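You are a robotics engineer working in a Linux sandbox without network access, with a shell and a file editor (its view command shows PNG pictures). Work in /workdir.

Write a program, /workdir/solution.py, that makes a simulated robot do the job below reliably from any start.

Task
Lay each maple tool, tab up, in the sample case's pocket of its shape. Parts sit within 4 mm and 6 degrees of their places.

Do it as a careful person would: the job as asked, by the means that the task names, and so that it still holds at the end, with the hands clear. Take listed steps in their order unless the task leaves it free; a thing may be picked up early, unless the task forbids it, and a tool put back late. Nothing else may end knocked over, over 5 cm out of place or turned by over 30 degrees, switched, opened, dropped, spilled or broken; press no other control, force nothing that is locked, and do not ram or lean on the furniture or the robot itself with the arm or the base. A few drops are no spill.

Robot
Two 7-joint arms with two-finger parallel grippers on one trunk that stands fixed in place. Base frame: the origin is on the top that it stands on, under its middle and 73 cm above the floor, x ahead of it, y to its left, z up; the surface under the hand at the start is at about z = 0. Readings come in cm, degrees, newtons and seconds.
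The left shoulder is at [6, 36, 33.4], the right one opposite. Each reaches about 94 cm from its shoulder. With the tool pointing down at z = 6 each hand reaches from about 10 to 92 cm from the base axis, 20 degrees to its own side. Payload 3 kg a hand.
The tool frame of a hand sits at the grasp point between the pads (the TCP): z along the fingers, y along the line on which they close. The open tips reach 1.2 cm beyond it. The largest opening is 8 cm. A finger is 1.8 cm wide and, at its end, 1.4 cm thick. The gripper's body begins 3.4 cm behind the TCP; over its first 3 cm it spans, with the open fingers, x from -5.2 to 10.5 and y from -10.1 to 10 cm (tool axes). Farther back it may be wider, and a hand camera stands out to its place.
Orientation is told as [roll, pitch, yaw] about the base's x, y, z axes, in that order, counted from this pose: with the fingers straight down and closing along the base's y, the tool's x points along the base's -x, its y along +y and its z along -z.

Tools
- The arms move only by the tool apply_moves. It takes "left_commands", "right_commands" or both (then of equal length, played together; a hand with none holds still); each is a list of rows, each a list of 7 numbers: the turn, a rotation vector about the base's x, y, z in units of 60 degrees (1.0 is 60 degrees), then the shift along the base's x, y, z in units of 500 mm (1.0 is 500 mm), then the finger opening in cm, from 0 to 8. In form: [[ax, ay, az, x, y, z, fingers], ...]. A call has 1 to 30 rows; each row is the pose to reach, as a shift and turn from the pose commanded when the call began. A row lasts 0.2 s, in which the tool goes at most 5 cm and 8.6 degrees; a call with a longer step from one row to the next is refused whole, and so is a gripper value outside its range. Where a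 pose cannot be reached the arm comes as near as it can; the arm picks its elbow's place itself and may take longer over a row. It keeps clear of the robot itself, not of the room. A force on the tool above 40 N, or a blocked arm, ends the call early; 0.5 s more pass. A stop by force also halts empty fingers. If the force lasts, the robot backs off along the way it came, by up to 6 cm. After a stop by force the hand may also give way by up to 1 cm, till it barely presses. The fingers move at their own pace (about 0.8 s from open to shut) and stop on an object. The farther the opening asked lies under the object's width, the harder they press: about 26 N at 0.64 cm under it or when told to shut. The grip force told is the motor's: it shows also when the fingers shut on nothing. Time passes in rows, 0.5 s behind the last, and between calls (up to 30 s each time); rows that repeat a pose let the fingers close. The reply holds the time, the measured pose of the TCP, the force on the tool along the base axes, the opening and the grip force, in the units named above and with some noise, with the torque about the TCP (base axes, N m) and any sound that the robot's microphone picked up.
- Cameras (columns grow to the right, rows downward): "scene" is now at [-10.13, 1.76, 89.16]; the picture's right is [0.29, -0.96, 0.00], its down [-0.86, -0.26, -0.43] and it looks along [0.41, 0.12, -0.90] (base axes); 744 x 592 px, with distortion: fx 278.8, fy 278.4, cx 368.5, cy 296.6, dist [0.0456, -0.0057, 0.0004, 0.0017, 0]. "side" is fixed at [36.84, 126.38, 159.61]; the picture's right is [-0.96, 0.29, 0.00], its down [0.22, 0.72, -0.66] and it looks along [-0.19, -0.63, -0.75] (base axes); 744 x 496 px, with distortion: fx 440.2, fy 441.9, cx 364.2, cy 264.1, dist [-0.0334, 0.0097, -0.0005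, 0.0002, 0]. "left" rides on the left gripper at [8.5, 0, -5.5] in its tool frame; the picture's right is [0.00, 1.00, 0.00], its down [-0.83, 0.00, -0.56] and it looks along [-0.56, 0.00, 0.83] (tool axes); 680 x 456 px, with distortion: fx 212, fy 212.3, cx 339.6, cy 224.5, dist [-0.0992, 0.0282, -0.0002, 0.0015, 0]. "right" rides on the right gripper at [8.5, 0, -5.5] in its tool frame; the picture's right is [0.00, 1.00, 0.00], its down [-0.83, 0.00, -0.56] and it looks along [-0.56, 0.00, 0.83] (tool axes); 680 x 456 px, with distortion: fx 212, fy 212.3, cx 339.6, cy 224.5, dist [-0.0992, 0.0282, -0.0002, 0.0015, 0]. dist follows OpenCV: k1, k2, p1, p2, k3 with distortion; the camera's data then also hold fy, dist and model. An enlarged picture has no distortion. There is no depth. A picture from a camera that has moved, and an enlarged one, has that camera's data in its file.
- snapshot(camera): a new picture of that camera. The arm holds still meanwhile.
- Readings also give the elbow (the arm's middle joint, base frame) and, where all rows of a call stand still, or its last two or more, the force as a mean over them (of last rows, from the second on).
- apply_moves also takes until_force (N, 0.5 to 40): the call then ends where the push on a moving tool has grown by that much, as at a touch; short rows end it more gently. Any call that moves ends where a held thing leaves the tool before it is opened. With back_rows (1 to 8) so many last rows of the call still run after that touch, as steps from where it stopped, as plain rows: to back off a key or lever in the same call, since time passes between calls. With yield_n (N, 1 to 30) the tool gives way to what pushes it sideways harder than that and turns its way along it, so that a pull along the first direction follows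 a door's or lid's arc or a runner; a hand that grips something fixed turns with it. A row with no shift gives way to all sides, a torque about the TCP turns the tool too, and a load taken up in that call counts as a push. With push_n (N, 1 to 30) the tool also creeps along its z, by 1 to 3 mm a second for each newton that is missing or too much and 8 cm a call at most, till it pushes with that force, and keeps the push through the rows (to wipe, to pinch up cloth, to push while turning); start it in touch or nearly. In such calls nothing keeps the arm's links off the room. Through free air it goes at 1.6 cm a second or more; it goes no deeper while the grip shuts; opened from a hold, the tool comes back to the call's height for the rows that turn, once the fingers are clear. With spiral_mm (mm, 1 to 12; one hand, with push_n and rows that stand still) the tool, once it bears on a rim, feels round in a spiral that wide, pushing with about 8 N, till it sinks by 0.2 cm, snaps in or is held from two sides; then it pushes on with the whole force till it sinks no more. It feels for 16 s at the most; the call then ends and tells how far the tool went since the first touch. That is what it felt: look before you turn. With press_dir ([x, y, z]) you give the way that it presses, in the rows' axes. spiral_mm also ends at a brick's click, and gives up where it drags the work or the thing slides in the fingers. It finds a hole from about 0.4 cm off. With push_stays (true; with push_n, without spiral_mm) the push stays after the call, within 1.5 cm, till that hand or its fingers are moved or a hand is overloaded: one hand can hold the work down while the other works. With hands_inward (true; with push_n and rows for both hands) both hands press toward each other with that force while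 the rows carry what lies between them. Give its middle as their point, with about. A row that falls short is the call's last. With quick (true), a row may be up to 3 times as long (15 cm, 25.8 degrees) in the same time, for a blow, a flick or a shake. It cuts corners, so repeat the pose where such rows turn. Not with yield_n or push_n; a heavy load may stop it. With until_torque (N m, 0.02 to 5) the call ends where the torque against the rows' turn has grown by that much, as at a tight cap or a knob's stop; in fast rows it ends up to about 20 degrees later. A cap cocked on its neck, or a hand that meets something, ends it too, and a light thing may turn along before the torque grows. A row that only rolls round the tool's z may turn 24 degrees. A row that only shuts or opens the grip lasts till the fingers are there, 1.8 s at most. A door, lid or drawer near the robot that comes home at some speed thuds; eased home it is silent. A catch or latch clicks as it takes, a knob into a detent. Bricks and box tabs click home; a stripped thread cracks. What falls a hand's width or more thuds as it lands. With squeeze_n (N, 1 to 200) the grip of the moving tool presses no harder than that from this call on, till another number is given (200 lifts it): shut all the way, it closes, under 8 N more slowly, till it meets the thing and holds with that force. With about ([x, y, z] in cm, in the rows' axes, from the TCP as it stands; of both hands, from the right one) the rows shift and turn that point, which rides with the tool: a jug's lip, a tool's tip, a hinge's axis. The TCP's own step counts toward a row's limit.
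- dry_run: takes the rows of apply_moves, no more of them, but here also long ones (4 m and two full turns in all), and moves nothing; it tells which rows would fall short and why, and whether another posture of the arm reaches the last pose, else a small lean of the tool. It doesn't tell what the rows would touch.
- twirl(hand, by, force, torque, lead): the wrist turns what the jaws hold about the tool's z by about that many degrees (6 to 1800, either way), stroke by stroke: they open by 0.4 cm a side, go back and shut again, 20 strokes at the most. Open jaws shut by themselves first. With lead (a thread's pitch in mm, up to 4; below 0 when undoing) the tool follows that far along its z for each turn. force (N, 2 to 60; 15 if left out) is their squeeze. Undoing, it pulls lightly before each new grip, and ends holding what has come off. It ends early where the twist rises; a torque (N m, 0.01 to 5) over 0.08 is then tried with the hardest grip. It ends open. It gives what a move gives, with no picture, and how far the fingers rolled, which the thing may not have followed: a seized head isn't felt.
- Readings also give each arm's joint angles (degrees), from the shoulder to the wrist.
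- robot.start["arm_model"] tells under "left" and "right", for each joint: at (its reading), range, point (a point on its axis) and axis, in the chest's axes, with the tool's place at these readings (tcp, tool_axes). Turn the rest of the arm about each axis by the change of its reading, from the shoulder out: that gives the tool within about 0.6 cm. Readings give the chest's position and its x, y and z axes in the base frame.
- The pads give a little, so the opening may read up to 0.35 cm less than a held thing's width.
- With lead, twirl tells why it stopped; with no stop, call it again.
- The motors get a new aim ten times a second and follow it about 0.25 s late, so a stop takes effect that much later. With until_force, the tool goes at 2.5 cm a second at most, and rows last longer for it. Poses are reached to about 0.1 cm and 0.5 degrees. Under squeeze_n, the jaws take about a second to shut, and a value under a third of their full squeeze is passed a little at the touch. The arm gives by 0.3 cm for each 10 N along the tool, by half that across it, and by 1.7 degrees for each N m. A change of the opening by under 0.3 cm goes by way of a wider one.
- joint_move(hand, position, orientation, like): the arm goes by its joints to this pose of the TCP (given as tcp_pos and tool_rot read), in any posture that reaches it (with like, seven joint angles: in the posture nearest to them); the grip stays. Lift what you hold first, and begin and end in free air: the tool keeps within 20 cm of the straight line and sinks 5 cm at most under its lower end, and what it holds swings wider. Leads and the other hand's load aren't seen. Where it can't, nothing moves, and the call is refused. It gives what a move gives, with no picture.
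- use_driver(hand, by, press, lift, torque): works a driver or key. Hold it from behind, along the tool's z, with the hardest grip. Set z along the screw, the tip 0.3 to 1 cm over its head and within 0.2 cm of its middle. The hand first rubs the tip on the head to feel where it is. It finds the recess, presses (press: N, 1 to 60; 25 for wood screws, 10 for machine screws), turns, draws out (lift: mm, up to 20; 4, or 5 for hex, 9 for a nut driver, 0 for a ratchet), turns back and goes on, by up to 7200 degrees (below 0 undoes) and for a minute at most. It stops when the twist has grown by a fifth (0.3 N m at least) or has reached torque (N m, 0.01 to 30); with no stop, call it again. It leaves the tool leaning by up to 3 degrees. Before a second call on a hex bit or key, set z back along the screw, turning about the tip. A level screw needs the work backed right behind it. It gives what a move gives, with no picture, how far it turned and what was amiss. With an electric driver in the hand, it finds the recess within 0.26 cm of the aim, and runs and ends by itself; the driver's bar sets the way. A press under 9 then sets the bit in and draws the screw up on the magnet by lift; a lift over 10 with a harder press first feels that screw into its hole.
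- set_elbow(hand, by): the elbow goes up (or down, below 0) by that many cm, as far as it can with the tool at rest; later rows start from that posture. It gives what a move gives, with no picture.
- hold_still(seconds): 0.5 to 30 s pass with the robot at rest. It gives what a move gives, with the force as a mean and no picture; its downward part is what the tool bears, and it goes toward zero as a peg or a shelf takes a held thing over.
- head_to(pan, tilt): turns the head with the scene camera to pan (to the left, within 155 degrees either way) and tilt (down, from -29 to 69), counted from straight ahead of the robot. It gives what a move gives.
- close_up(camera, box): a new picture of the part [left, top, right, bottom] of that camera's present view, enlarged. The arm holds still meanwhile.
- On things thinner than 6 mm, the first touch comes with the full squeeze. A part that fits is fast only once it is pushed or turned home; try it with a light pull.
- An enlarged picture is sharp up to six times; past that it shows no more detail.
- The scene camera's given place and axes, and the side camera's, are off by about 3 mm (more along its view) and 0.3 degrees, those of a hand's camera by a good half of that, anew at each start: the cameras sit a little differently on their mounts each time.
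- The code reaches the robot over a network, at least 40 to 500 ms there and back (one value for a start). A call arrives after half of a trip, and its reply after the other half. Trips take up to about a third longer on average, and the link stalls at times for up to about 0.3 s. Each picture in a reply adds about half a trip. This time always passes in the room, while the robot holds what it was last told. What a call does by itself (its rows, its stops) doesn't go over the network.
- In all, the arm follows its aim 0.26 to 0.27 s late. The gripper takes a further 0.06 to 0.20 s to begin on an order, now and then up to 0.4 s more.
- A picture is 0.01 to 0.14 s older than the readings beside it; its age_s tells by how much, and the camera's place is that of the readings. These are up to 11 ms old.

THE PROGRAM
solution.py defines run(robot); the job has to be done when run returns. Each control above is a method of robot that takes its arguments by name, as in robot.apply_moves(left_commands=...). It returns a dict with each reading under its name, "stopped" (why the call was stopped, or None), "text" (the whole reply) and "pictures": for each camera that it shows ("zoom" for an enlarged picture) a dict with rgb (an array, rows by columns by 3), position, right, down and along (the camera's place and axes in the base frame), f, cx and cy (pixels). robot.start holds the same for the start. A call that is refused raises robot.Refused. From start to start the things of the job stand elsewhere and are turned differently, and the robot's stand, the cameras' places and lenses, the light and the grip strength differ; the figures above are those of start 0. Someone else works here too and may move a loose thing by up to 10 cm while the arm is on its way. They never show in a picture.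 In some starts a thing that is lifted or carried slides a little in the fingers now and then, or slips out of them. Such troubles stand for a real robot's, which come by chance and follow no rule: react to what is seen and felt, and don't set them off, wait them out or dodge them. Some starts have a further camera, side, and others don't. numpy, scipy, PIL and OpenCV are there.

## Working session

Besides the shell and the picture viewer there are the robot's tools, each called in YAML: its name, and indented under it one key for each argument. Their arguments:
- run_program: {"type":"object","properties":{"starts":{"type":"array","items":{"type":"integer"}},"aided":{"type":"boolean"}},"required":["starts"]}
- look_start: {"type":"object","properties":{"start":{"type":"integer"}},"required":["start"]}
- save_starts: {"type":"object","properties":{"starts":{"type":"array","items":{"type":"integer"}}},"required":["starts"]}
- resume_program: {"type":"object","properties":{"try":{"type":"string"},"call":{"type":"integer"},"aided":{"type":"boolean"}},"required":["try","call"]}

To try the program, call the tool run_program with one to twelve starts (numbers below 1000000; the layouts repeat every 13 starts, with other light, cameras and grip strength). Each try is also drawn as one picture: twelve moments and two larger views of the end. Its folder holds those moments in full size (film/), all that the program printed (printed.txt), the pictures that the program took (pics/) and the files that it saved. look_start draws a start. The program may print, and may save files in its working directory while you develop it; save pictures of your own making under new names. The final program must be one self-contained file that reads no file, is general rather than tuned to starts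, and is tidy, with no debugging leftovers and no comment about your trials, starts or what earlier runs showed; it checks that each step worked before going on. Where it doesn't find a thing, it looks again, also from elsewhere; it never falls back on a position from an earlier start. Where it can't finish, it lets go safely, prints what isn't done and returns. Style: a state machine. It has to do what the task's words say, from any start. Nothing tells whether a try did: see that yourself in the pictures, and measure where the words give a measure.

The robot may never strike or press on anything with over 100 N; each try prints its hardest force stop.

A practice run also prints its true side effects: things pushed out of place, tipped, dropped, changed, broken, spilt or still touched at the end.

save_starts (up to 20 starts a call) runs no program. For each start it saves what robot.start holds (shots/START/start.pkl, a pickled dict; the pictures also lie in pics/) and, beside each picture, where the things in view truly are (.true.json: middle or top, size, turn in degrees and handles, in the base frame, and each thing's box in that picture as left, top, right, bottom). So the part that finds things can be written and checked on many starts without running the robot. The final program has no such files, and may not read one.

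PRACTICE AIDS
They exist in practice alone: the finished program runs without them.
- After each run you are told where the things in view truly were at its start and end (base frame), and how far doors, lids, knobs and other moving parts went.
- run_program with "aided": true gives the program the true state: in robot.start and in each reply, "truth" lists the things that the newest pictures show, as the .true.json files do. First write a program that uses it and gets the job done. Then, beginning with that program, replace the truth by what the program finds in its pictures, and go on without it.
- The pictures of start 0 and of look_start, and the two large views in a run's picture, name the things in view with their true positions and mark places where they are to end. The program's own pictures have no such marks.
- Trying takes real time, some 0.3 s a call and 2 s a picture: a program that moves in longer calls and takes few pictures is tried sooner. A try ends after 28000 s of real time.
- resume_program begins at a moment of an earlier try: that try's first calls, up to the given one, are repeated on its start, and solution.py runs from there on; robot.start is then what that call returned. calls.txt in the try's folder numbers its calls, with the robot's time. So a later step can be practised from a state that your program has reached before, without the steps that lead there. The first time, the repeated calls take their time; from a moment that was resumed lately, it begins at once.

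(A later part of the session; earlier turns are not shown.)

```bash
cd /workdir; cat src/30_vision.py src/45_look.py
```

```text
# ---------------------------------------------------------------- vision

class Camera:
    """A picture's geometry. `pose` has the axes right, down and along."""

    def __init__(self, picture, pose=None):
        if pose is None:
            pose = shift(*picture["position"])
            axes = np.transpose([picture["right"], picture["down"], picture["along"]])
            pose[:3, :3] = Rotation.from_matrix(axes).as_matrix()
        self.pose = pose
        self.size = np.array(picture["rgb"].shape[1::-1])
        self.focal = np.array([picture["f"], picture.get("fy", picture["f"])], float)
        self.centre = np.array([picture["cx"], picture["cy"]], float)
        self.distortion = np.array(picture.get("dist", np.zeros(5)), float)

    @property
    def eye(self):
        return self.pose[:3, 3]

    def project(self, points):
        local = (points - self.eye) @ self.pose[:3, :3]
        x, y = np.moveaxis(local[..., :2] / np.maximum(local[..., 2:], 0.01), -1, 0)
        k1, k2, p1, p2, k3 = self.distortion
        square = np.minimum(x * x + y * y, 5.0)
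        gain = 1 + square * (k1 + square * (k2 + square * k3))
        bent = [x * gain + 2 * p1 * x * y + p2 * (square + 2 * x * x),
                y * gain + p1 * (square + 2 * y * y) + 2 * p2 * x * y]
        return np.clip(np.stack(bent, -1) * self.focal + self.centre, -3e4, 3e4)

    def on_level(self, pixels, height):
        """Where the rays through these pixels meet a level plane."""
        flat = ((np.asarray(pixels, float) - self.centre) / self.focal).reshape(-1, 1, 2)
        flat = cv2.undistortPoints(flat, np.eye(3), self.distortion)[:, 0]
        rays = np.c_[flat, np.ones(len(flat))] @ self.pose[:3, :3].T
        return self.eye + rays * (height - self.eye[2]) / np.minimum(rays[:, 2:], -1e-3)

    def frames(self, points, border=3):
        pixels = self.project(points)
        return ((pixels >= border) & (pixels < self.size - border)).all(-1)

    def scale(self, points):
        """Pixels to the cm at these points."""
        return self.focal[0] / np.linalg.norm(points - self.eye, axis=-1)


def hidden(eye, points, boxes, spheres):
    """Which points the boxes and spheres hide from the eye."""
    lengths, rays = np.linalg.norm(points - eye, axis=1), unit(points - eye)
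    result = np.zeros(len(points), bool)
    for offset, radius in zip(spheres[:, :3] - eye, spheres[:, 3]):
        ahead = rays @ offset
        along = np.clip(ahead, 0, lengths)
        result |= offset @ offset - along * (2 * ahead - along) < radius ** 2
    for box in boxes:
        result |= box.hides(eye, points)
    return result


class View(Camera):
    """A picture, with what stood in the way when it was taken. The camera sat at `mount` on its `carrier`."""

    def __init__(self, picture, carrier, mount, boxes=(), spheres=np.zeros((0, 4))):
        super().__init__(picture, carrier @ mount)
        self.carrier, self.mount, self.boxes, self.spheres = carrier, mount, boxes, spheres
        self.rgb = cv2.GaussianBlur(np.asarray(picture["rgb"], np.float32), (0, 0), 0.7)
        self.light = np.log(self.rgb.mean(2) + 10)
        red, blue = self.rgb[..., 0], self.rgb[..., 2] * self.grey_ratio()
        self.wood = np.clip(((red - blue) / (red + blue + 25) - 0.03) / 0.08, 0, 1)

    def grey_ratio(self):
        """Red over blue of the grey table and foam, which gives the colour cast."""
        pixels = np.mgrid[4:self.size[0]:12, 4:self.size[1]:12].reshape(2, -1).T
        colours = self.rgb[pixels[:, 1], pixels[:, 0]] + 1
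        ratios = colours[:, 0] / colours[:, 2]
        ground = self.on_level(pixels, 0)
        grey = (colours.min(1) > 30) & (colours.max(1) < 235) & (ratios < 1.3)
        table = grey & (np.abs(ground[:, :2] - [32, 0]) < [42, 65]).all(1)
        chosen = table if table.sum() > 50 else grey
        return float(np.median(ratios[chosen])) if chosen.any() else 1.0

    def among(self, boxes):
        """The same picture, with these boxes standing in it."""
        view = copy.copy(self)
        view.boxes = boxes
        return view

    def sees(self, points):
        return self.frames(points) & ~hidden(self.eye, points, self.boxes, self.spheres)

    def sample(self, image, points):
        pixels = self.project(points)
        return map_coordinates(image, [pixels[..., 1], pixels[..., 0]], order=1, mode="nearest")


def find_edges(image, pixels, normals, reach):
    """Along each normal, the offset of the strongest nearby fall in the image, and its height."""
    count = int(np.clip(2 * reach, 5, 24))
    spacing = max(reach / count, 0.5)
    steps = np.arange(-count - 3, count + 4) * spacing
    lines = pixels[:, None] + normals[:, None] * steps[:, None]
    profile = map_coordinates(image, [lines[..., 1], lines[..., 0]], order=1, mode="nearest")
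    fall = (profile[:, :-4] + profile[:, 1:-3] - profile[:, 3:-1] - profile[:, 4:]) / 2
    steps = steps[2:-2]
    best = (fall * (1 - 0.4 * (steps / steps[-1]) ** 2))[:, 1:-1].argmax(1) + 1
    before, at, after = (fall[np.arange(len(best)), best + k] for k in (-1, 0, 1))
    return steps[best] + spacing * np.clip((before - after) / (2 * (before - 2 * at + after) - 1e-6), -1, 1), at


def robust_step(jacobian, offsets, spread, prior, drift):
    """Least-squares step that discounts outliers; `prior` is each unknown's spread, `drift` its value so far."""
    step = np.zeros(len(prior))
    for _ in range(5):
        weights = 1 / (spread ** 2 + (offsets - jacobian @ step) ** 2)
        normal = jacobian.T @ (jacobian * weights[:, None]) + np.diag(prior ** -2.0)
        step = np.linalg.solve(normal, jacobian.T @ (weights * offsets) - drift / prior ** 2)
    return step


def twist(values):
    return shift(*values[:3]) @ turn(*values[3:])


def draw_shape(shape, to_pixels, size):
    """The shape's silhouette; `to_pixels` takes points of its frame to the pixels of a mask of this size."""
    mask = np.zeros(size[::-1], np.uint8)
    corners = np.round(to_pixels(shape.corners) * 16).astype(np.int32)
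    for loops in shape.faces:
        cv2.fillPoly(mask, [corners[loop] for loop in loops], 1, cv2.LINE_8, 4)
    for wall in corners[shape.walls]:
        cv2.fillConvexPoly(mask, wall, 1, cv2.LINE_8, 4)
    return mask


def silhouette(view, shape, pose):
    """Points of the shape on its silhouette, their outward normals in the picture, and which are in sight."""
    points = place(pose, shape.edge_points)
    pixels = view.project(points)
    along = unit(view.project(points + 0.05 * shape.edge_directions @ pose[:3, :3].T) - pixels)
    normals = along[:, ::-1] * [1, -1]
    low = pixels.min(0)
    zoom = min(25 / view.scale(pose[:3, 3]), 500 / (np.ptp(pixels, axis=0).max() + 1))
    size = (np.ptp(pixels, axis=0) * zoom).astype(int) + 16
    mask = draw_shape(shape, lambda p: np.clip((view.project(place(pose, p)) - low) * zoom + 8, -999, 999), size)

    def covered(offset):
        column, row = np.round((pixels - low) * zoom + 8 + normals * offset).astype(int).T
        return mask[row, column] > 0

    ahead, behind = covered(1.8) | covered(5), covered(-1.8) | covered(-5)
    rim = ahead != behind
    normals = np.where(ahead[:, None], -normals, normals)
    return shape.edge_points[rim], normals[rim], view.sees(points[rim] + 0.15 * UP)


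@dataclass
class Match:
    """A shape fitted to pictures: `seen` is the share of its silhouette in sight, `agreement` the share of that
    which lies on an edge of wood."""
    shape: object
    pose: np.ndarray
    agreement: float
    seen: float
    length: float

    @property
    def score(self):
        return self.length * (2 * self.agreement - 1)

    def good(self, seen=0.45):
        return self.agreement > 0.75 and self.seen > seen


YAWS = np.array([turn(z=yaw) for yaw in np.arange(0, 360, 7.5)])
WOOD_BLEED = 0.35  # pixels by which blur widens wood
LYING = np.array([3, 3, 1e-3, 1e-3, 1e-3, 20])
SLID = np.array([1.5, 0.1, 1.0, 1, 20, 2])
FREE = np.array([3, 3, 1.0, 8, 8, 20])


def fit_shape(views, shape, pose, spread=LYING, axes=np.eye(4), reaches=(0.7, 0.4, 0.25, 0.15)):
    """Move the pose until the shape's silhouette lies on the edges of wood in the views.

    `spread` tells how far the pose may be off along and about the given axes, set at the shape's tab."""
    pivot = axes.copy()
    pivot[:3, 3] = place(pose, shape.tab)
    start, values = inverse(pivot) @ pose, np.zeros(6)
    for reach in reaches:
        jacobians, offsets, count, hits, total = [], [], 0, 0, 0
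        for view in views:
            points, normals, seen = silhouette(view, shape, pose)
            points, normals, total = points[seen], normals[seen], total + len(seen)
            scale = view.scale(pivot[:3, 3])
            pixels = view.project(place(pose, points))
            offset, strength = find_edges(view.wood, pixels, normals, reach * scale)
            offset, found = offset - WOOD_BLEED, strength > 0.3
            count += len(found)
            hits += np.sum(found & (np.abs(offset) < 1 + 0.06 * scale))
            moved = [view.project(place(pivot @ twist(values + 0.01 * e) @ start, points)) for e in np.eye(6)]
            jacobians.append(((moved - pixels) * normals).sum(-1).T[found] / 0.01 / scale)
            offsets.append(offset[found] / scale)
        values += robust_step(np.vstack(jacobians), np.concatenate(offsets), reach / 3, spread / 4, values)
        pose = pivot @ twist(values) @ start
    return Match(shape, pose, hits / max(count, 1), count / max(total, 1), count * EDGE_SPACING / len(views))


POCKET_RIMS = np.vstack([shape.pocket_rim() for shape in SHAPES])
LEAFLET_RIM = leaflet_rim()
ROUGH, FIXED = np.array([2, 2, 0.05, 1e-3, 1e-3, 5]), np.full(6, 1e-3)
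MOUNT_SPREAD = np.array([0.3, 0.3, 0.4, 0.3, 0.3, 0.3])


def fit_rim(views, rim, pose, spread=ROUGH, mount_spread=FIXED, reaches=(0.7, 0.45, 0.3, 0.2)):
    """Move a thing, and the one camera of the views on its mount, until the light falls off across its rim.

    Each row of `rim` is a point and the rim's direction there, with the dark side to its left.
    Gives the thing's pose, the camera's mount and the share of the rim in sight that agrees."""
    values, mount = np.zeros(12), views[0].mount

    def project(view, guess, points):
        shifted = view.pose @ inverse(view.carrier @ mount @ twist(guess[6:]))
        return view.project(place(shifted @ pose @ twist(guess[:6]), points))

    for reach in reaches:
        jacobians, offsets, count, hits = [], [], 0, 0
        for view in views:
            placed = place(pose @ twist(values[:6]), rim[:, :3])
            seen = view.sees(placed + 0.1 * UP)
            points, directions = rim[seen, :3], rim[seen, 3:]
            pixels = project(view, values, points)
            darkward = unit(project(view, values, points + 0.05 * directions) - pixels)[:, ::-1] * [1, -1]
            scale = np.median(view.scale(placed[seen])) if seen.any() else 1.0
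            offset, strength = find_edges(view.light, pixels, darkward, reach * scale)
            found = strength > 0.08
            count += len(found)
            hits += np.sum(found & (np.abs(offset) < 0.7 + 0.06 * scale))
            moved = [project(view, values + 0.01 * e, points) for e in np.eye(12)]
            jacobians.append(((moved - pixels) * darkward).sum(-1).T[found] / 0.01 / scale)
            offsets.append(offset[found] / scale)
        prior = np.r_[spread, mount_spread] / 4
        values += robust_step(np.vstack(jacobians), np.concatenate(offsets), reach / 3, prior, values)
    return pose @ twist(values[:6]), mount @ twist(values[6:]), hits / max(count, 100)


def level_grid(middle, half, step):
    """A level square of points whose columns run along x and whose rows run along y."""
    rows, columns = np.mgrid[-half:half + 1, -half:half + 1]
    return middle + np.dstack([columns, rows, 0 * rows]) * step


def spot_case(view, filled):
    """The pose at which the case's pattern matches the picture best; `filled` are the shapes that lie in it."""
    def detail(image):
        return cv2.GaussianBlur(image, (0, 0), 0.8) - cv2.GaussianBlur(image, (0, 0), 4)

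    step, half = 0.4, 56
    grid = level_grid(np.array([35, 0, FOAM_TOP + 0.3]), 170, step)
    picture = detail(view.sample(view.light, grid))
    corners = np.array([(1, 1), (-1, 1), (-1, -1), (1, -1)])
    areas = [(corners * CASE_HALF, 1.5), (corners * (CASE_HALF - CASE_RIM), 0)] + [
        (shape.outline + shape.seats[0][:2, 3], 0.6 if shape in filled else -0.6) for shape in SHAPES]
    found = []
    for yaw in range(0, 360, 3):
        pattern = np.zeros((2 * half + 1,) * 2, np.float32)
        for outline, shade in areas:
            pixels = outline @ turn(z=yaw)[:2, :2].T / step + half
            cv2.fillPoly(pattern, [np.round(pixels * 16).astype(np.int32)], shade, cv2.LINE_8, 4)
        _, score, _, (column, row) = cv2.minMaxLoc(cv2.matchTemplate(picture, detail(pattern), cv2.TM_CCOEFF_NORMED))
        found.append((score, yaw, *grid[row + half, column + half, :2]))
    _, yaw, x, y = max(found)
    return shift(x, y) @ turn(z=yaw)


def spot_leaflet(view, case):
    """The pose on the table at which the leaflet's board stands out best from its surroundings."""
    points, directions = np.hsplit(LEAFLET_RIM[::8], 2)
    outward = np.cross(LEAFLET_BOARD[:3, :3] @ [0, -1, 0], directions)
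    spots = place(case, np.mgrid[-66:66:1.5, -10:36:1.5, 0:1].reshape(3, -1).T)
    found = []
    for yaw in heading(case) + np.arange(-40, 41, 5):
        inside, outside = (view.sample(view.light, spots[:, None] + place(turn(z=yaw), points + side * outward))
                           for side in (-0.7, 1.5))
        scores = np.clip(inside - outside, -0.6, 0.6).mean(1)
        found.append((scores.max(), yaw, *spots[scores.argmax(), :2]))
    _, yaw, x, y = max(found)
    return shift(x, y) @ turn(z=yaw)


def wood_patches(view, ground):
    """Patches of wood that none of the view's boxes accounts for, as the points of the ground that they cover."""
    rows, columns = np.nonzero(view.wood > 0.6)
    if not len(rows):
        return []
    points = ground(view, np.c_[columns, rows])
    kept = np.isfinite(points[:, 2])
    kept[kept] = view.sees(points[kept] + 0.2 * UP)
    mask = np.zeros(view.wood.shape, np.uint8)
    mask[rows[kept], columns[kept]] = 1
    labels = cv2.connectedComponents(mask)[1][rows, columns]
    areas = np.bincount(labels[kept], view.scale(points[kept]) ** -2, 1)
    return [points[labels == label] for label in np.argsort(-areas) if areas[label] > 1.5]


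def likely_poses(view, patch, shapes, rests, count=6):
    """The shapes and poses whose silhouettes cover a patch of wood best."""
    step, half = 0.25, 44
    middle = np.r_[(patch[:, :2].min(0) + patch[:, :2].max(0)) / 2, np.median(patch[:, 2])]
    grid = level_grid(middle, half + 28, step)
    seen = view.sees(grid.reshape(-1, 3) + 0.2 * UP).reshape(grid.shape[:2])
    near = cKDTree(patch[:, :2]).query(grid[..., :2])[0] < 0.8
    evidence = np.float32(np.minimum(2 * view.sample(view.wood, grid) - 1, near) * seen)

    def to_pixels(points):
        rays = points + middle - view.eye
        flat = view.eye + rays * (middle[2] - view.eye[2]) / np.minimum(rays[:, 2:], -0.1)
        return np.clip((flat - middle)[:, :2] / step + half, -999, 999)

    found = []
    for shape in shapes:
        for rest in rests(shape):
            poses, scores = [], []
            for pose in YAWS @ rest:
                mask = draw_shape(shape, lambda points: to_pixels(place(pose, points)), (2 * half + 1,) * 2)
                _, score, _, (column, row) = cv2.minMaxLoc(cv2.matchTemplate(evidence, np.float32(mask), cv2.TM_CCORR))
                poses.append(shift(*grid[row + half, column + half]) @ pose)
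                scores.append(score)
            peaks = (scores >= np.roll(scores, 1)) & (scores > np.roll(scores, -1))
            found += [(scores[index], shape, poses[index]) for index in np.flatnonzero(peaks)]
    return [entry[1:] for entry in sorted(found, key=lambda entry: -entry[0])[:count]]


# ---------------------------------------------------------------- choosing where to look from

def viewpoints(robot, space, targets, distances, slants, count=150):
    """Free postures, drawn at random, in which the hand's camera looks at one of the target points."""
    hand, rng = space.arm.hand, robot.rng
    spheres = hand_spheres(robot.jaws[hand])
    cameras = np.array([shift(*targets[rng.integers(len(targets))]) @ turn(z=rng.uniform(0, 360))
                        @ turn(y=rng.uniform(*slants)) @ shift(z=rng.uniform(*distances))
                        @ turn(x=180) @ turn(z=rng.uniform(0, 360)) @ turn(x=-20) for _ in range(count)])
    poses = cameras @ inverse(robot.mounts[hand])
    poses = poses[(space.hand_clearance(poses, spheres) > 2.5) & (poses[:, 2, 3] > 7)]
    joints, owners = space.arm.postures(poses)
    effort = np.linalg.norm((joints - robot.joints(hand)) * ROUTE_WEIGHTS, axis=1) / 60 + strain(joints)
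    order = np.argsort(effort)
    order = order[space.clearance(joints[order], spheres) > 2] if len(order) else order
    order = order[np.sort(np.unique(owners[order], return_index=True)[1])]
    return joints[order], effort[order]


def in_sight_from(robot, hand, joints, points, boxes):
    """Which points the hand's camera would see in this posture."""
    lens = robot.lens(hand, ARMS[hand].tcp(joints))
    spheres = ARMS[hand].cover(joints, hand_spheres(robot.jaws[hand], camera=False))
    seen = lens.frames(points, border=30)
    seen[seen] = ~hidden(lens.eye, points[seen], boxes, spheres)
    return seen
```

```bash
cd /workdir; cat src/50_plan.py src/55_scene.py
```

```text
# ---------------------------------------------------------------- planning grasps and carries

STANDOFF = 4.0
CARRY_HEIGHT = POCKET_FLOOR + TAB_TOP + 1.3
PICK_PLAY, RELEASE_PLAY = 1.8, 0.9


@dataclass(eq=False)
class Grasp:
    """How a tool is taken, in its own frame. The hand comes from `standoff` to `entry` with its jaws at `opening`;
    once they have shut to `width`, it is at `pose`. That differs from `entry` if they draw the tool into line."""
    pose: np.ndarray
    width: float
    cost: float
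    entry: np.ndarray
    standoff: np.ndarray
    opening: float


def tab_sites(shape, slides=(0,)):
    """Places to grip the tab, across or from end to end: x, y, the hand's turn, the width, the height underneath."""
    (x, y, _), (length, thickness, _) = shape.tab, shape.tab_size
    return ([(x + slide * (length / 2 - 0.6), y, spin, thickness, BODY_HEIGHT) for slide in slides for spin in (0, 180)]
            + [(x, y, spin, length, BODY_HEIGHT) for spin in (90, 270)])


def body_sites(shape):
    """Places to grip the body, given like those of the tab."""
    sites = []
    for spin in (0, 90, 180, 270):
        axes = turn(z=spin)[:2, :2]
        along, across = (along_outline(shape.outline, 0.1)[0] @ axes).T
        for middle in np.linspace(along.min() + 0.6, along.max() - 0.6, round(np.ptp(along) / 0.6)):
            strip = across[np.abs(along - middle) < 0.9]
            if np.ptp(strip) < 5.5:
                sites.append((*axes @ [middle, (strip.min() + strip.max()) / 2], spin, np.ptp(strip), 0))
    return sites


def hand_poses(sites, lean, slack, skew=0, offset=0, roll=0):
    """Poses of a hand that leans about its closing line, with its tips `slack` higher than they could be."""
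    x, y, spin, _, floor = np.transpose(sites)
    angle = np.radians(lean)
    height = floor + 0.25 + slack + 1.25 * np.cos(angle) + 0.85 * np.abs(np.sin(angle))
    return (shift(x, y, height) @ turn(z=spin + skew) @ FINGERS_DOWN @ shift(-(0.45 + slack) * np.sin(angle), offset)
            @ turn(x=roll) @ turn(y=lean))


def plain_grasps(shape):
    """Grasps of the tab that leave the tool as it lies."""
    options = []
    for site, lean, slack in itertools.product(tab_sites(shape), (0, 10, -10, 20, -20, 30, -30, 40, 50), (0, 0.7)):
        pose, width = hand_poses(site, lean, slack), site[3]
        cost = abs(lean) / 12 + 2.5 * slack + 3 * (width > TAB_THICKNESS)
        options.append(Grasp(pose, width, cost, pose, raised(pose, STANDOFF), width + PICK_PLAY))
    return options


def raised(poses, height):
    return shift(z=height) @ poses


def hover_height(target):
    """How far over its place a tool is brought before it is lowered."""
    return CARRY_HEIGHT - target[2, 3] if target[2, 3] > 1 else STANDOFF


def strain(joints):
    """How awkward postures are."""
    spare = np.minimum(joints - JOINT_LOW, JOINT_HIGH - joints)
    return np.maximum(20 - spare, 0).sum(-1) / 12 + np.abs(joints[..., 2]) / 60 + np.abs(joints[..., 4]) / 120


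def can_lower(space, joints, poses, height, hand):
    """Which postures, with the hand at this height over the poses, can take it straight down there."""
    trails, good = space.arm.follow(joints, [raised(poses, height * share) for share in (0.6, 0.25, 0)])
    if good.any():
        good[good] = space.clearance(trails[good][:, [0, 1, 3]].reshape(-1, 7), hand).reshape(-1, 3).min(1) > 0
    return good


def reach_options(spaces, options, pose, height, play):
    """For each hand and grasp of a tool at this pose: postures over it from which the hand can go down."""
    found = {}
    for (hand, space), width in itertools.product(spaces.items(), {grasp.width for grasp in options}):
        spheres, alike = hand_spheres(width + play), [grasp for grasp in options if grasp.width == width]
        poses = pose @ np.array([grasp.pose for grasp in alike])
        free = np.minimum(space.hand_clearance(poses, spheres), space.hand_clearance(raised(poses, height), spheres))
        free = np.flatnonzero(free > 0)
        joints, owners = space.arm.postures(raised(poses[free], height))
        good = can_lower(space, joints, poses[free[owners]], height, spheres)
        for index in np.argsort(strain(joints)):
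            if good[index]:
                known = found.setdefault((hand, alike[free[owners[index]]]), [])
                if all(np.abs(joints[index] - posture).max() > 20 for posture in known):
                    known.append(joints[index])
    return found


def level_paths(start, end, rng, count=120, steps=36):
    """Hand paths, the cheapest first, along which the load turns about the vertical only, apart from any tilt
    that it has to lose. Each rises to the carrying height and passes one further point."""
    spin = Rotation.from_matrix(end[:3, :3] @ start[:3, :3].T)
    yaw = (np.degrees(2 * np.arctan2(*spin.as_quat()[2:])) + 180) % 360 - 180
    tilt = (Rotation.from_rotvec(-yaw * UP, degrees=True) * spin).as_rotvec()
    first, last = start[:3, 3], end[:3, 3]
    paths, costs = [], []
    for index in range(count):
        wide = 0.0 if index < 2 else rng.uniform(0.2, 1)
        level = max(first[2], last[2]) + wide * rng.choice([0, 0, 8, 30]) * rng.random()
        sweep = yaw - 360 * np.sign(yaw) * (index % 2)
        lifted = np.r_[first[:2] + wide * rng.normal(size=2) * rng.choice([0, 10]), level]
        middle = np.r_[(first[:2] + last[:2]) / 2 + wide * rng.normal(size=2) * 16, level]
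        keys = np.c_[[first, lifted, middle, np.r_[last[:2], level], last],
                     [0, 0, 0.5 + wide * rng.uniform(-0.5, 0.5), 1, 1]]
        legs = np.linalg.norm(np.diff(keys, axis=0) * [1, 1, 1, sweep / 3], axis=1) + 1e-6
        marks = np.linspace(0, legs.sum(), steps + 1)[1:]
        samples = np.transpose([np.interp(marks, np.r_[0, legs.cumsum()], column) for column in keys.T])
        turned = Rotation.from_rotvec(samples[:, 3:] * sweep * UP, degrees=True) * Rotation.from_rotvec(
            samples[:, 3:] * tilt)
        poses = np.tile(np.eye(4), (steps, 1, 1))
        poses[:, :3, :3], poses[:, :3, 3] = turned.as_matrix() @ start[:3, :3], samples[:, :3]
        paths.append(poses)
        costs.append(legs.sum() + 2 * level)
    return np.array(paths)[np.argsort(costs)]


def level_carry(space, joints, put, height, loaded, hand, rng):
    """A free, level path from this posture to a pose over `put` from which the hand can be lowered, or None."""
    start, end = space.arm.tcp(joints), raised(put, height)
    paths = level_paths(start, end, rng)
    away = np.linalg.norm(paths[:, :, None, :3, 3] - [start[:3, 3], end[:3, 3]], axis=-1).min(-1)
    needed = np.clip(0.15 * (away - 2), 0, 0.8)
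    for chunk in np.array_split(np.arange(len(paths)), [6, 50]):
        trails, good = space.arm.follow(np.tile(joints, (len(chunk), 1)), paths[chunk].swapaxes(0, 1))
        good[good] = can_lower(space, trails[good, -1], put, height, hand)
        for index, trail in zip(chunk[good], trails[good]):
            if all((space.clearance(trail[1:][part], loaded) > needed[index][part]).all()
                   for part in (np.s_[2::6], np.s_[:])):
                return paths[index]
    return None


def loaded_spheres(shape, grasp_pose, width):
    return np.vstack([hand_spheres(width), placed_spheres(inverse(grasp_pose), shape.spheres)])


class TightSpot:
    """Breeds a grasp for a tool that lies where the hand barely fits.

    The genes are the site, the lean, the skew, the sideways offset, the roll, the slack and the way of approach."""

    LOW, HIGH = np.array([0, -40, -35, -1, -1, 0, -0.3]), np.array([1, 75, 35, 1, 1, 1, 1])
    ROOM_ENOUGH = 0.9

    def __init__(self, space, shape, pose, rng):
        self.space, self.pose, self.rng, self.shape = space, pose, rng, shape
        tab, body = tab_sites(shape, (-1, -0.5, 0, 0.5, 1)), body_sites(shape)
        self.sites = np.array(tab * (len(body) // len(tab) + 1) + body)
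        self.surface = np.insert(shape.edge_points[::4], 3, -0.15, 1)

    def grasps(self, genes):
        """One Grasp whose fields are stacks, with a row for each row of genes."""
        choice, lean, skew, offset, roll, slack, way = genes.T
        sites = self.sites[(choice * 0.9999 * len(self.sites)).astype(int)]
        width, on_tab = sites[:, 3], sites[:, 4] > 0
        span = (width + 1.8 * np.abs(np.sin(np.radians(skew)))) / np.cos(np.radians(skew)) + 1.3
        offset = offset * np.maximum(8 - span, 0) / 2
        opening, slack = np.minimum(span + 2 * np.abs(offset), 8), slack * np.where(on_tab, 0.9, 0.65)
        roll = roll * np.degrees(np.arcsin(slack / (opening / 2 + 1)))
        entry = hand_poses(sites, lean, slack, skew, offset, roll)
        standoff = entry @ turn(y=-way * lean) @ shift(z=-STANDOFF) @ turn(y=way * lean)
        cost = (np.abs(lean) / 12 + np.abs(skew) / 6 + np.abs(offset) + np.abs(roll) / 3 + 2.5 * slack
                + 3 * (width > TAB_THICKNESS) + 10 * (span > 8))
        return Grasp(hand_poses(sites, lean, slack), width, cost, entry, standoff, opening)

    def hand_room(self, grasps):
        """Clearance of the hand from the tool and its surroundings, and of the tool once it is drawn into line."""
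        hand, radii = hand_spheres(grasps.opening), radii_of(hand_spheres(0))
        halfway = (grasps.entry * 3 + grasps.standoff) / 4
        own = np.minimum(*(least_gaps(place(poses, hand[..., :3]), radii, self.surface)
                           for poses in (grasps.entry, halfway)))
        drawn = place(self.pose @ grasps.entry @ inverse(grasps.pose), self.shape.spheres[:, :3])
        drawn[..., 2] = np.maximum(drawn[..., 2], self.pose[2, 3] + 1.5)
        room = self.space.room_clearance(drawn, np.full(drawn.shape[1], 0.1))
        hand[:, -2 * len(FINGER_SPHERES):, 2] -= 0.4
        return np.min([4 * (own - 0.15), room, *(self.space.hand_clearance(self.pose @ poses, hand)
                                                 for poses in (grasps.entry, grasps.standoff))], 0)

    def judge(self, genes, joints):
        """Postures near the given ones at the grasps' standoffs, their clearance on the way in, and their merit."""
        grasps, arm = self.grasps(genes), self.space.arm
        joints, met = arm.solve(joints, self.pose @ grasps.standoff, 12, spare=4.0)
        trails, good = arm.follow(joints, [self.pose @ grasps.entry])
        hand = hand_spheres(grasps.opening)
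        hand[:, -2 * len(FINGER_SPHERES):, 2] -= 0.4
        room = np.min([self.hand_room(grasps), *(self.space.clearance(trails[:, end], hand) for end in (0, 1))], 0)
        room = np.where(met & good, room, -50)
        return joints, room, np.minimum(room, self.ROOM_ENOUGH) - 0.04 * (grasps.cost + strain(joints))

    def breed(self, generations=30):
        """The best grasp found and the posture at its standoff, or None."""
        rng, arm, span = self.rng, self.space.arm, self.HIGH - self.LOW
        genes = rng.uniform(self.LOW, self.HIGH, (6000, len(span)))
        room = np.concatenate([self.hand_room(self.grasps(part)) for part in np.array_split(genes, 12)])
        genes = genes[np.argsort(-np.minimum(room, 0) - 0.5 * rng.random(len(room)))[:250]]
        goals = self.pose @ self.grasps(genes).standoff
        joints, owners = arm.postures(goals, rng)
        if not len(joints):
            return None
        genes = genes[owners]
        for generation in range(generations):
            joints, room, merit = self.judge(genes, joints)
            order = np.argsort(-merit)
            kin = np.unique(np.c_[genes[order, 0], np.round(joints[order] / 40)], axis=0, return_index=True)[1]
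            best = order[np.sort(kin)[:40 - generation]]
            parents = np.repeat(best, 240 // len(best))
            vigour = rng.random((len(parents), 1)) * (np.diff(parents, prepend=-1) == 0)[:, None]
            change = rng.normal(size=genes[parents].shape) * np.r_[0, 0.1 * span[1:]]
            result = genes[best[0]], joints[best[0]], room[best[0]]
            genes = np.clip(genes[parents] + vigour * change, self.LOW, self.HIGH)
            joints = joints[parents] + vigour * rng.normal(size=(len(parents), 7)) * 10
        genes, posture, room = result
        fields = vars(self.grasps(genes[None])).values()
        return (Grasp(*(values[0] for values in fields)), posture, room) if room > 0 else None


@dataclass
class Transfer:
    """How a tool gets to a target: `posture` has the hand at the grasp's standoff."""
    hand: str
    shape: Shape
    grasp: Grasp
    posture: np.ndarray
    target: np.ndarray
    cost: float
    ends: list


class Planner:
    """Finds out how one tool gets into its pocket."""

    def __init__(self, scene, shape, rng):
        self.scene, self.shape, self.rng = scene, shape, rng
        self.spaces = {hand: Space(hand, scene.boxes(without=shape)) for hand in HANDS}
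        self.plain = plain_grasps(shape)
        self.seats = [(seat, self.puts(self.plain, seat)) for seat in scene.seats(shape)]

    def picks(self, grasps, pose):
        return reach_options(self.spaces, grasps, pose, STANDOFF, PICK_PLAY)

    def puts(self, grasps, target):
        return reach_options(self.spaces, grasps, target, hover_height(target), RELEASE_PLAY)

    def transfer(self, picks, targets, level, patience=8):
        """The cheapest transfer that has a hand and a grasp in common at both ends, and a way between them."""
        options = [Transfer(hand, self.shape, grasp, posture, target,
                            grasp.cost + strain(posture) + strain(puts[hand, grasp][0]), puts[hand, grasp])
                   for target, puts in targets for (hand, grasp), postures in picks.items() if (hand, grasp) in puts
                   for posture in postures[:2]]
        for option in sorted(options, key=lambda option: option.cost)[:patience if level else 2]:
            space, grasp = self.spaces[option.hand], option.grasp
            loaded = loaded_spheres(self.shape, grasp.pose, grasp.width)
            if level:
                way = level_carry(space, option.posture, option.target @ grasp.pose, hover_height(option.target),
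                                  loaded, hand_spheres(grasp.width + RELEASE_PLAY), self.rng)
            else:
                way = space.route(option.posture, option.ends[0], loaded, self.rng)
            if way is not None:
                return option
        return None

    def open_spots(self, count):
        """Poses on the table, drawn at random, at which the tool would lie well clear of everything."""
        scene, rng = self.scene, self.rng
        spots = place(scene.case, rng.uniform([*TABLE_LOW + 12, 0], [TABLE_HIGH[0] - 12, 12, 0], (400, 3)))
        room = np.min([box.distance(spots + UP) for box in scene.boxes(without=self.shape)], 0) - self.shape.radius
        reach = np.min([np.linalg.norm(spots - arm.base[:3, 3], axis=1) for arm in ARMS.values()], 0)
        merit = np.minimum(room, 5) - np.maximum(26 - reach, 0) - np.maximum(18 - np.linalg.norm(spots, axis=1), 0)
        merit -= np.linalg.norm(spots - scene.tools[self.shape][:3, 3], axis=1) / 25
        order = np.argsort(-merit + rng.uniform(0, 3, len(spots)))
        return [shift(*spots[index, :2]) @ turn(z=rng.uniform(0, 360)) for index in order[room[order] > 1.5][:count]]

    def way_from(self, picks):
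        """A transfer with one of these picks: level if that can be, and to the pocket rather than to the table."""
        grasps = list({grasp: None for _, grasp in picks})
        seats = [(seat, self.puts(grasps, seat)) for seat, _ in self.seats]
        onward = list({grasp: None for _, puts in self.seats for _, grasp in puts})
        for level in (True, False):
            found = self.transfer(picks, seats, level)
            for spot in [] if found else self.open_spots(24):
                first = self.transfer(picks, [(spot, self.puts(grasps, spot))], level, patience=3)
                if first and self.transfer(self.picks(onward, spot), self.seats, True, patience=3):
                    return first
            if found:
                return found
        return None

    def plan(self):
        pose = self.scene.tools[self.shape]
        picks = self.picks(self.plain, pose)
        found = picks and self.way_from(picks)
        if not found:
            bred = {hand: TightSpot(space, self.shape, pose, self.rng).breed() for hand, space in self.spaces.items()}
            picks = {(hand, result[0]): [result[1]] for hand, result in bred.items() if result}
            found = picks and self.way_from(picks)
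        return found or None


# ---------------------------------------------------------------- what is known of the table

class Scene:
    """The case, the leaflet, the tools that have been found, and the places that have not been looked at."""

    def __init__(self, case):
        self.case, self.leaflet = case, None
        self.tools, self.seated = {}, set()
        (left, front), (right, back) = TABLE_LOW + 1, TABLE_HIGH
        self.cells = np.mgrid[left:right:2, front:back:2, 0:1].reshape(3, -1).T
        self.cells[(np.abs(self.cells[:, :2]) < CASE_HALF).all(1), 2] = FOAM_TOP
        self.curiosity = np.ones(len(self.cells))

    @property
    def missing(self):
        return [shape for shape in SHAPES if shape not in self.tools]

    def seats(self, shape):
        return [self.case @ seat for seat in shape.seats]

    def furniture(self):
        wall = Box(self.case, [-300, TABLE_HIGH[1], 0], [300, TABLE_HIGH[1] + 30, 200])
        return case_boxes(self.case) + [wall] + (leaflet_boxes(self.leaflet) if self.leaflet is not None else [])

    def boxes(self, without=None, margin=0.1):
        return self.furniture() + [box for shape, pose in self.tools.items() if shape is not without
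                                   for box in shape.boxes(pose, margin)]

    def ground(self, view, pixels):
        """Where the rays through these pixels meet the foam or the table; not a number if they miss both."""
        foam, table = view.on_level(pixels, FOAM_TOP), view.on_level(pixels, 0)
        on_foam = (np.abs(place(inverse(self.case), foam)[:, :2]) < CASE_HALF - CASE_RIM).all(1)
        local = place(inverse(self.case), table)[:, :2]
        table[((local < TABLE_LOW - 3) | (local > TABLE_HIGH + 3)).any(1)] = np.nan
        return np.where(on_foam[:, None], foam, table)

    def spots(self):
        return place(self.case, self.cells) + 0.5 * UP

    def wonder(self, point, radius, weight=1.0):
        """Mark the surroundings of a point as worth a look."""
        near = np.linalg.norm((self.spots() - point)[:, :2], axis=1) < radius
        self.curiosity[near] = np.maximum(self.curiosity[near], weight)

    def lose(self, shape, point):
        """Forget where a tool is; it is likely to be near this point."""
        self.tools.pop(shape, None)
        self.seated.discard(shape)
        self.wonder(point, 16)
        self.wonder(point, 8, 3)
```

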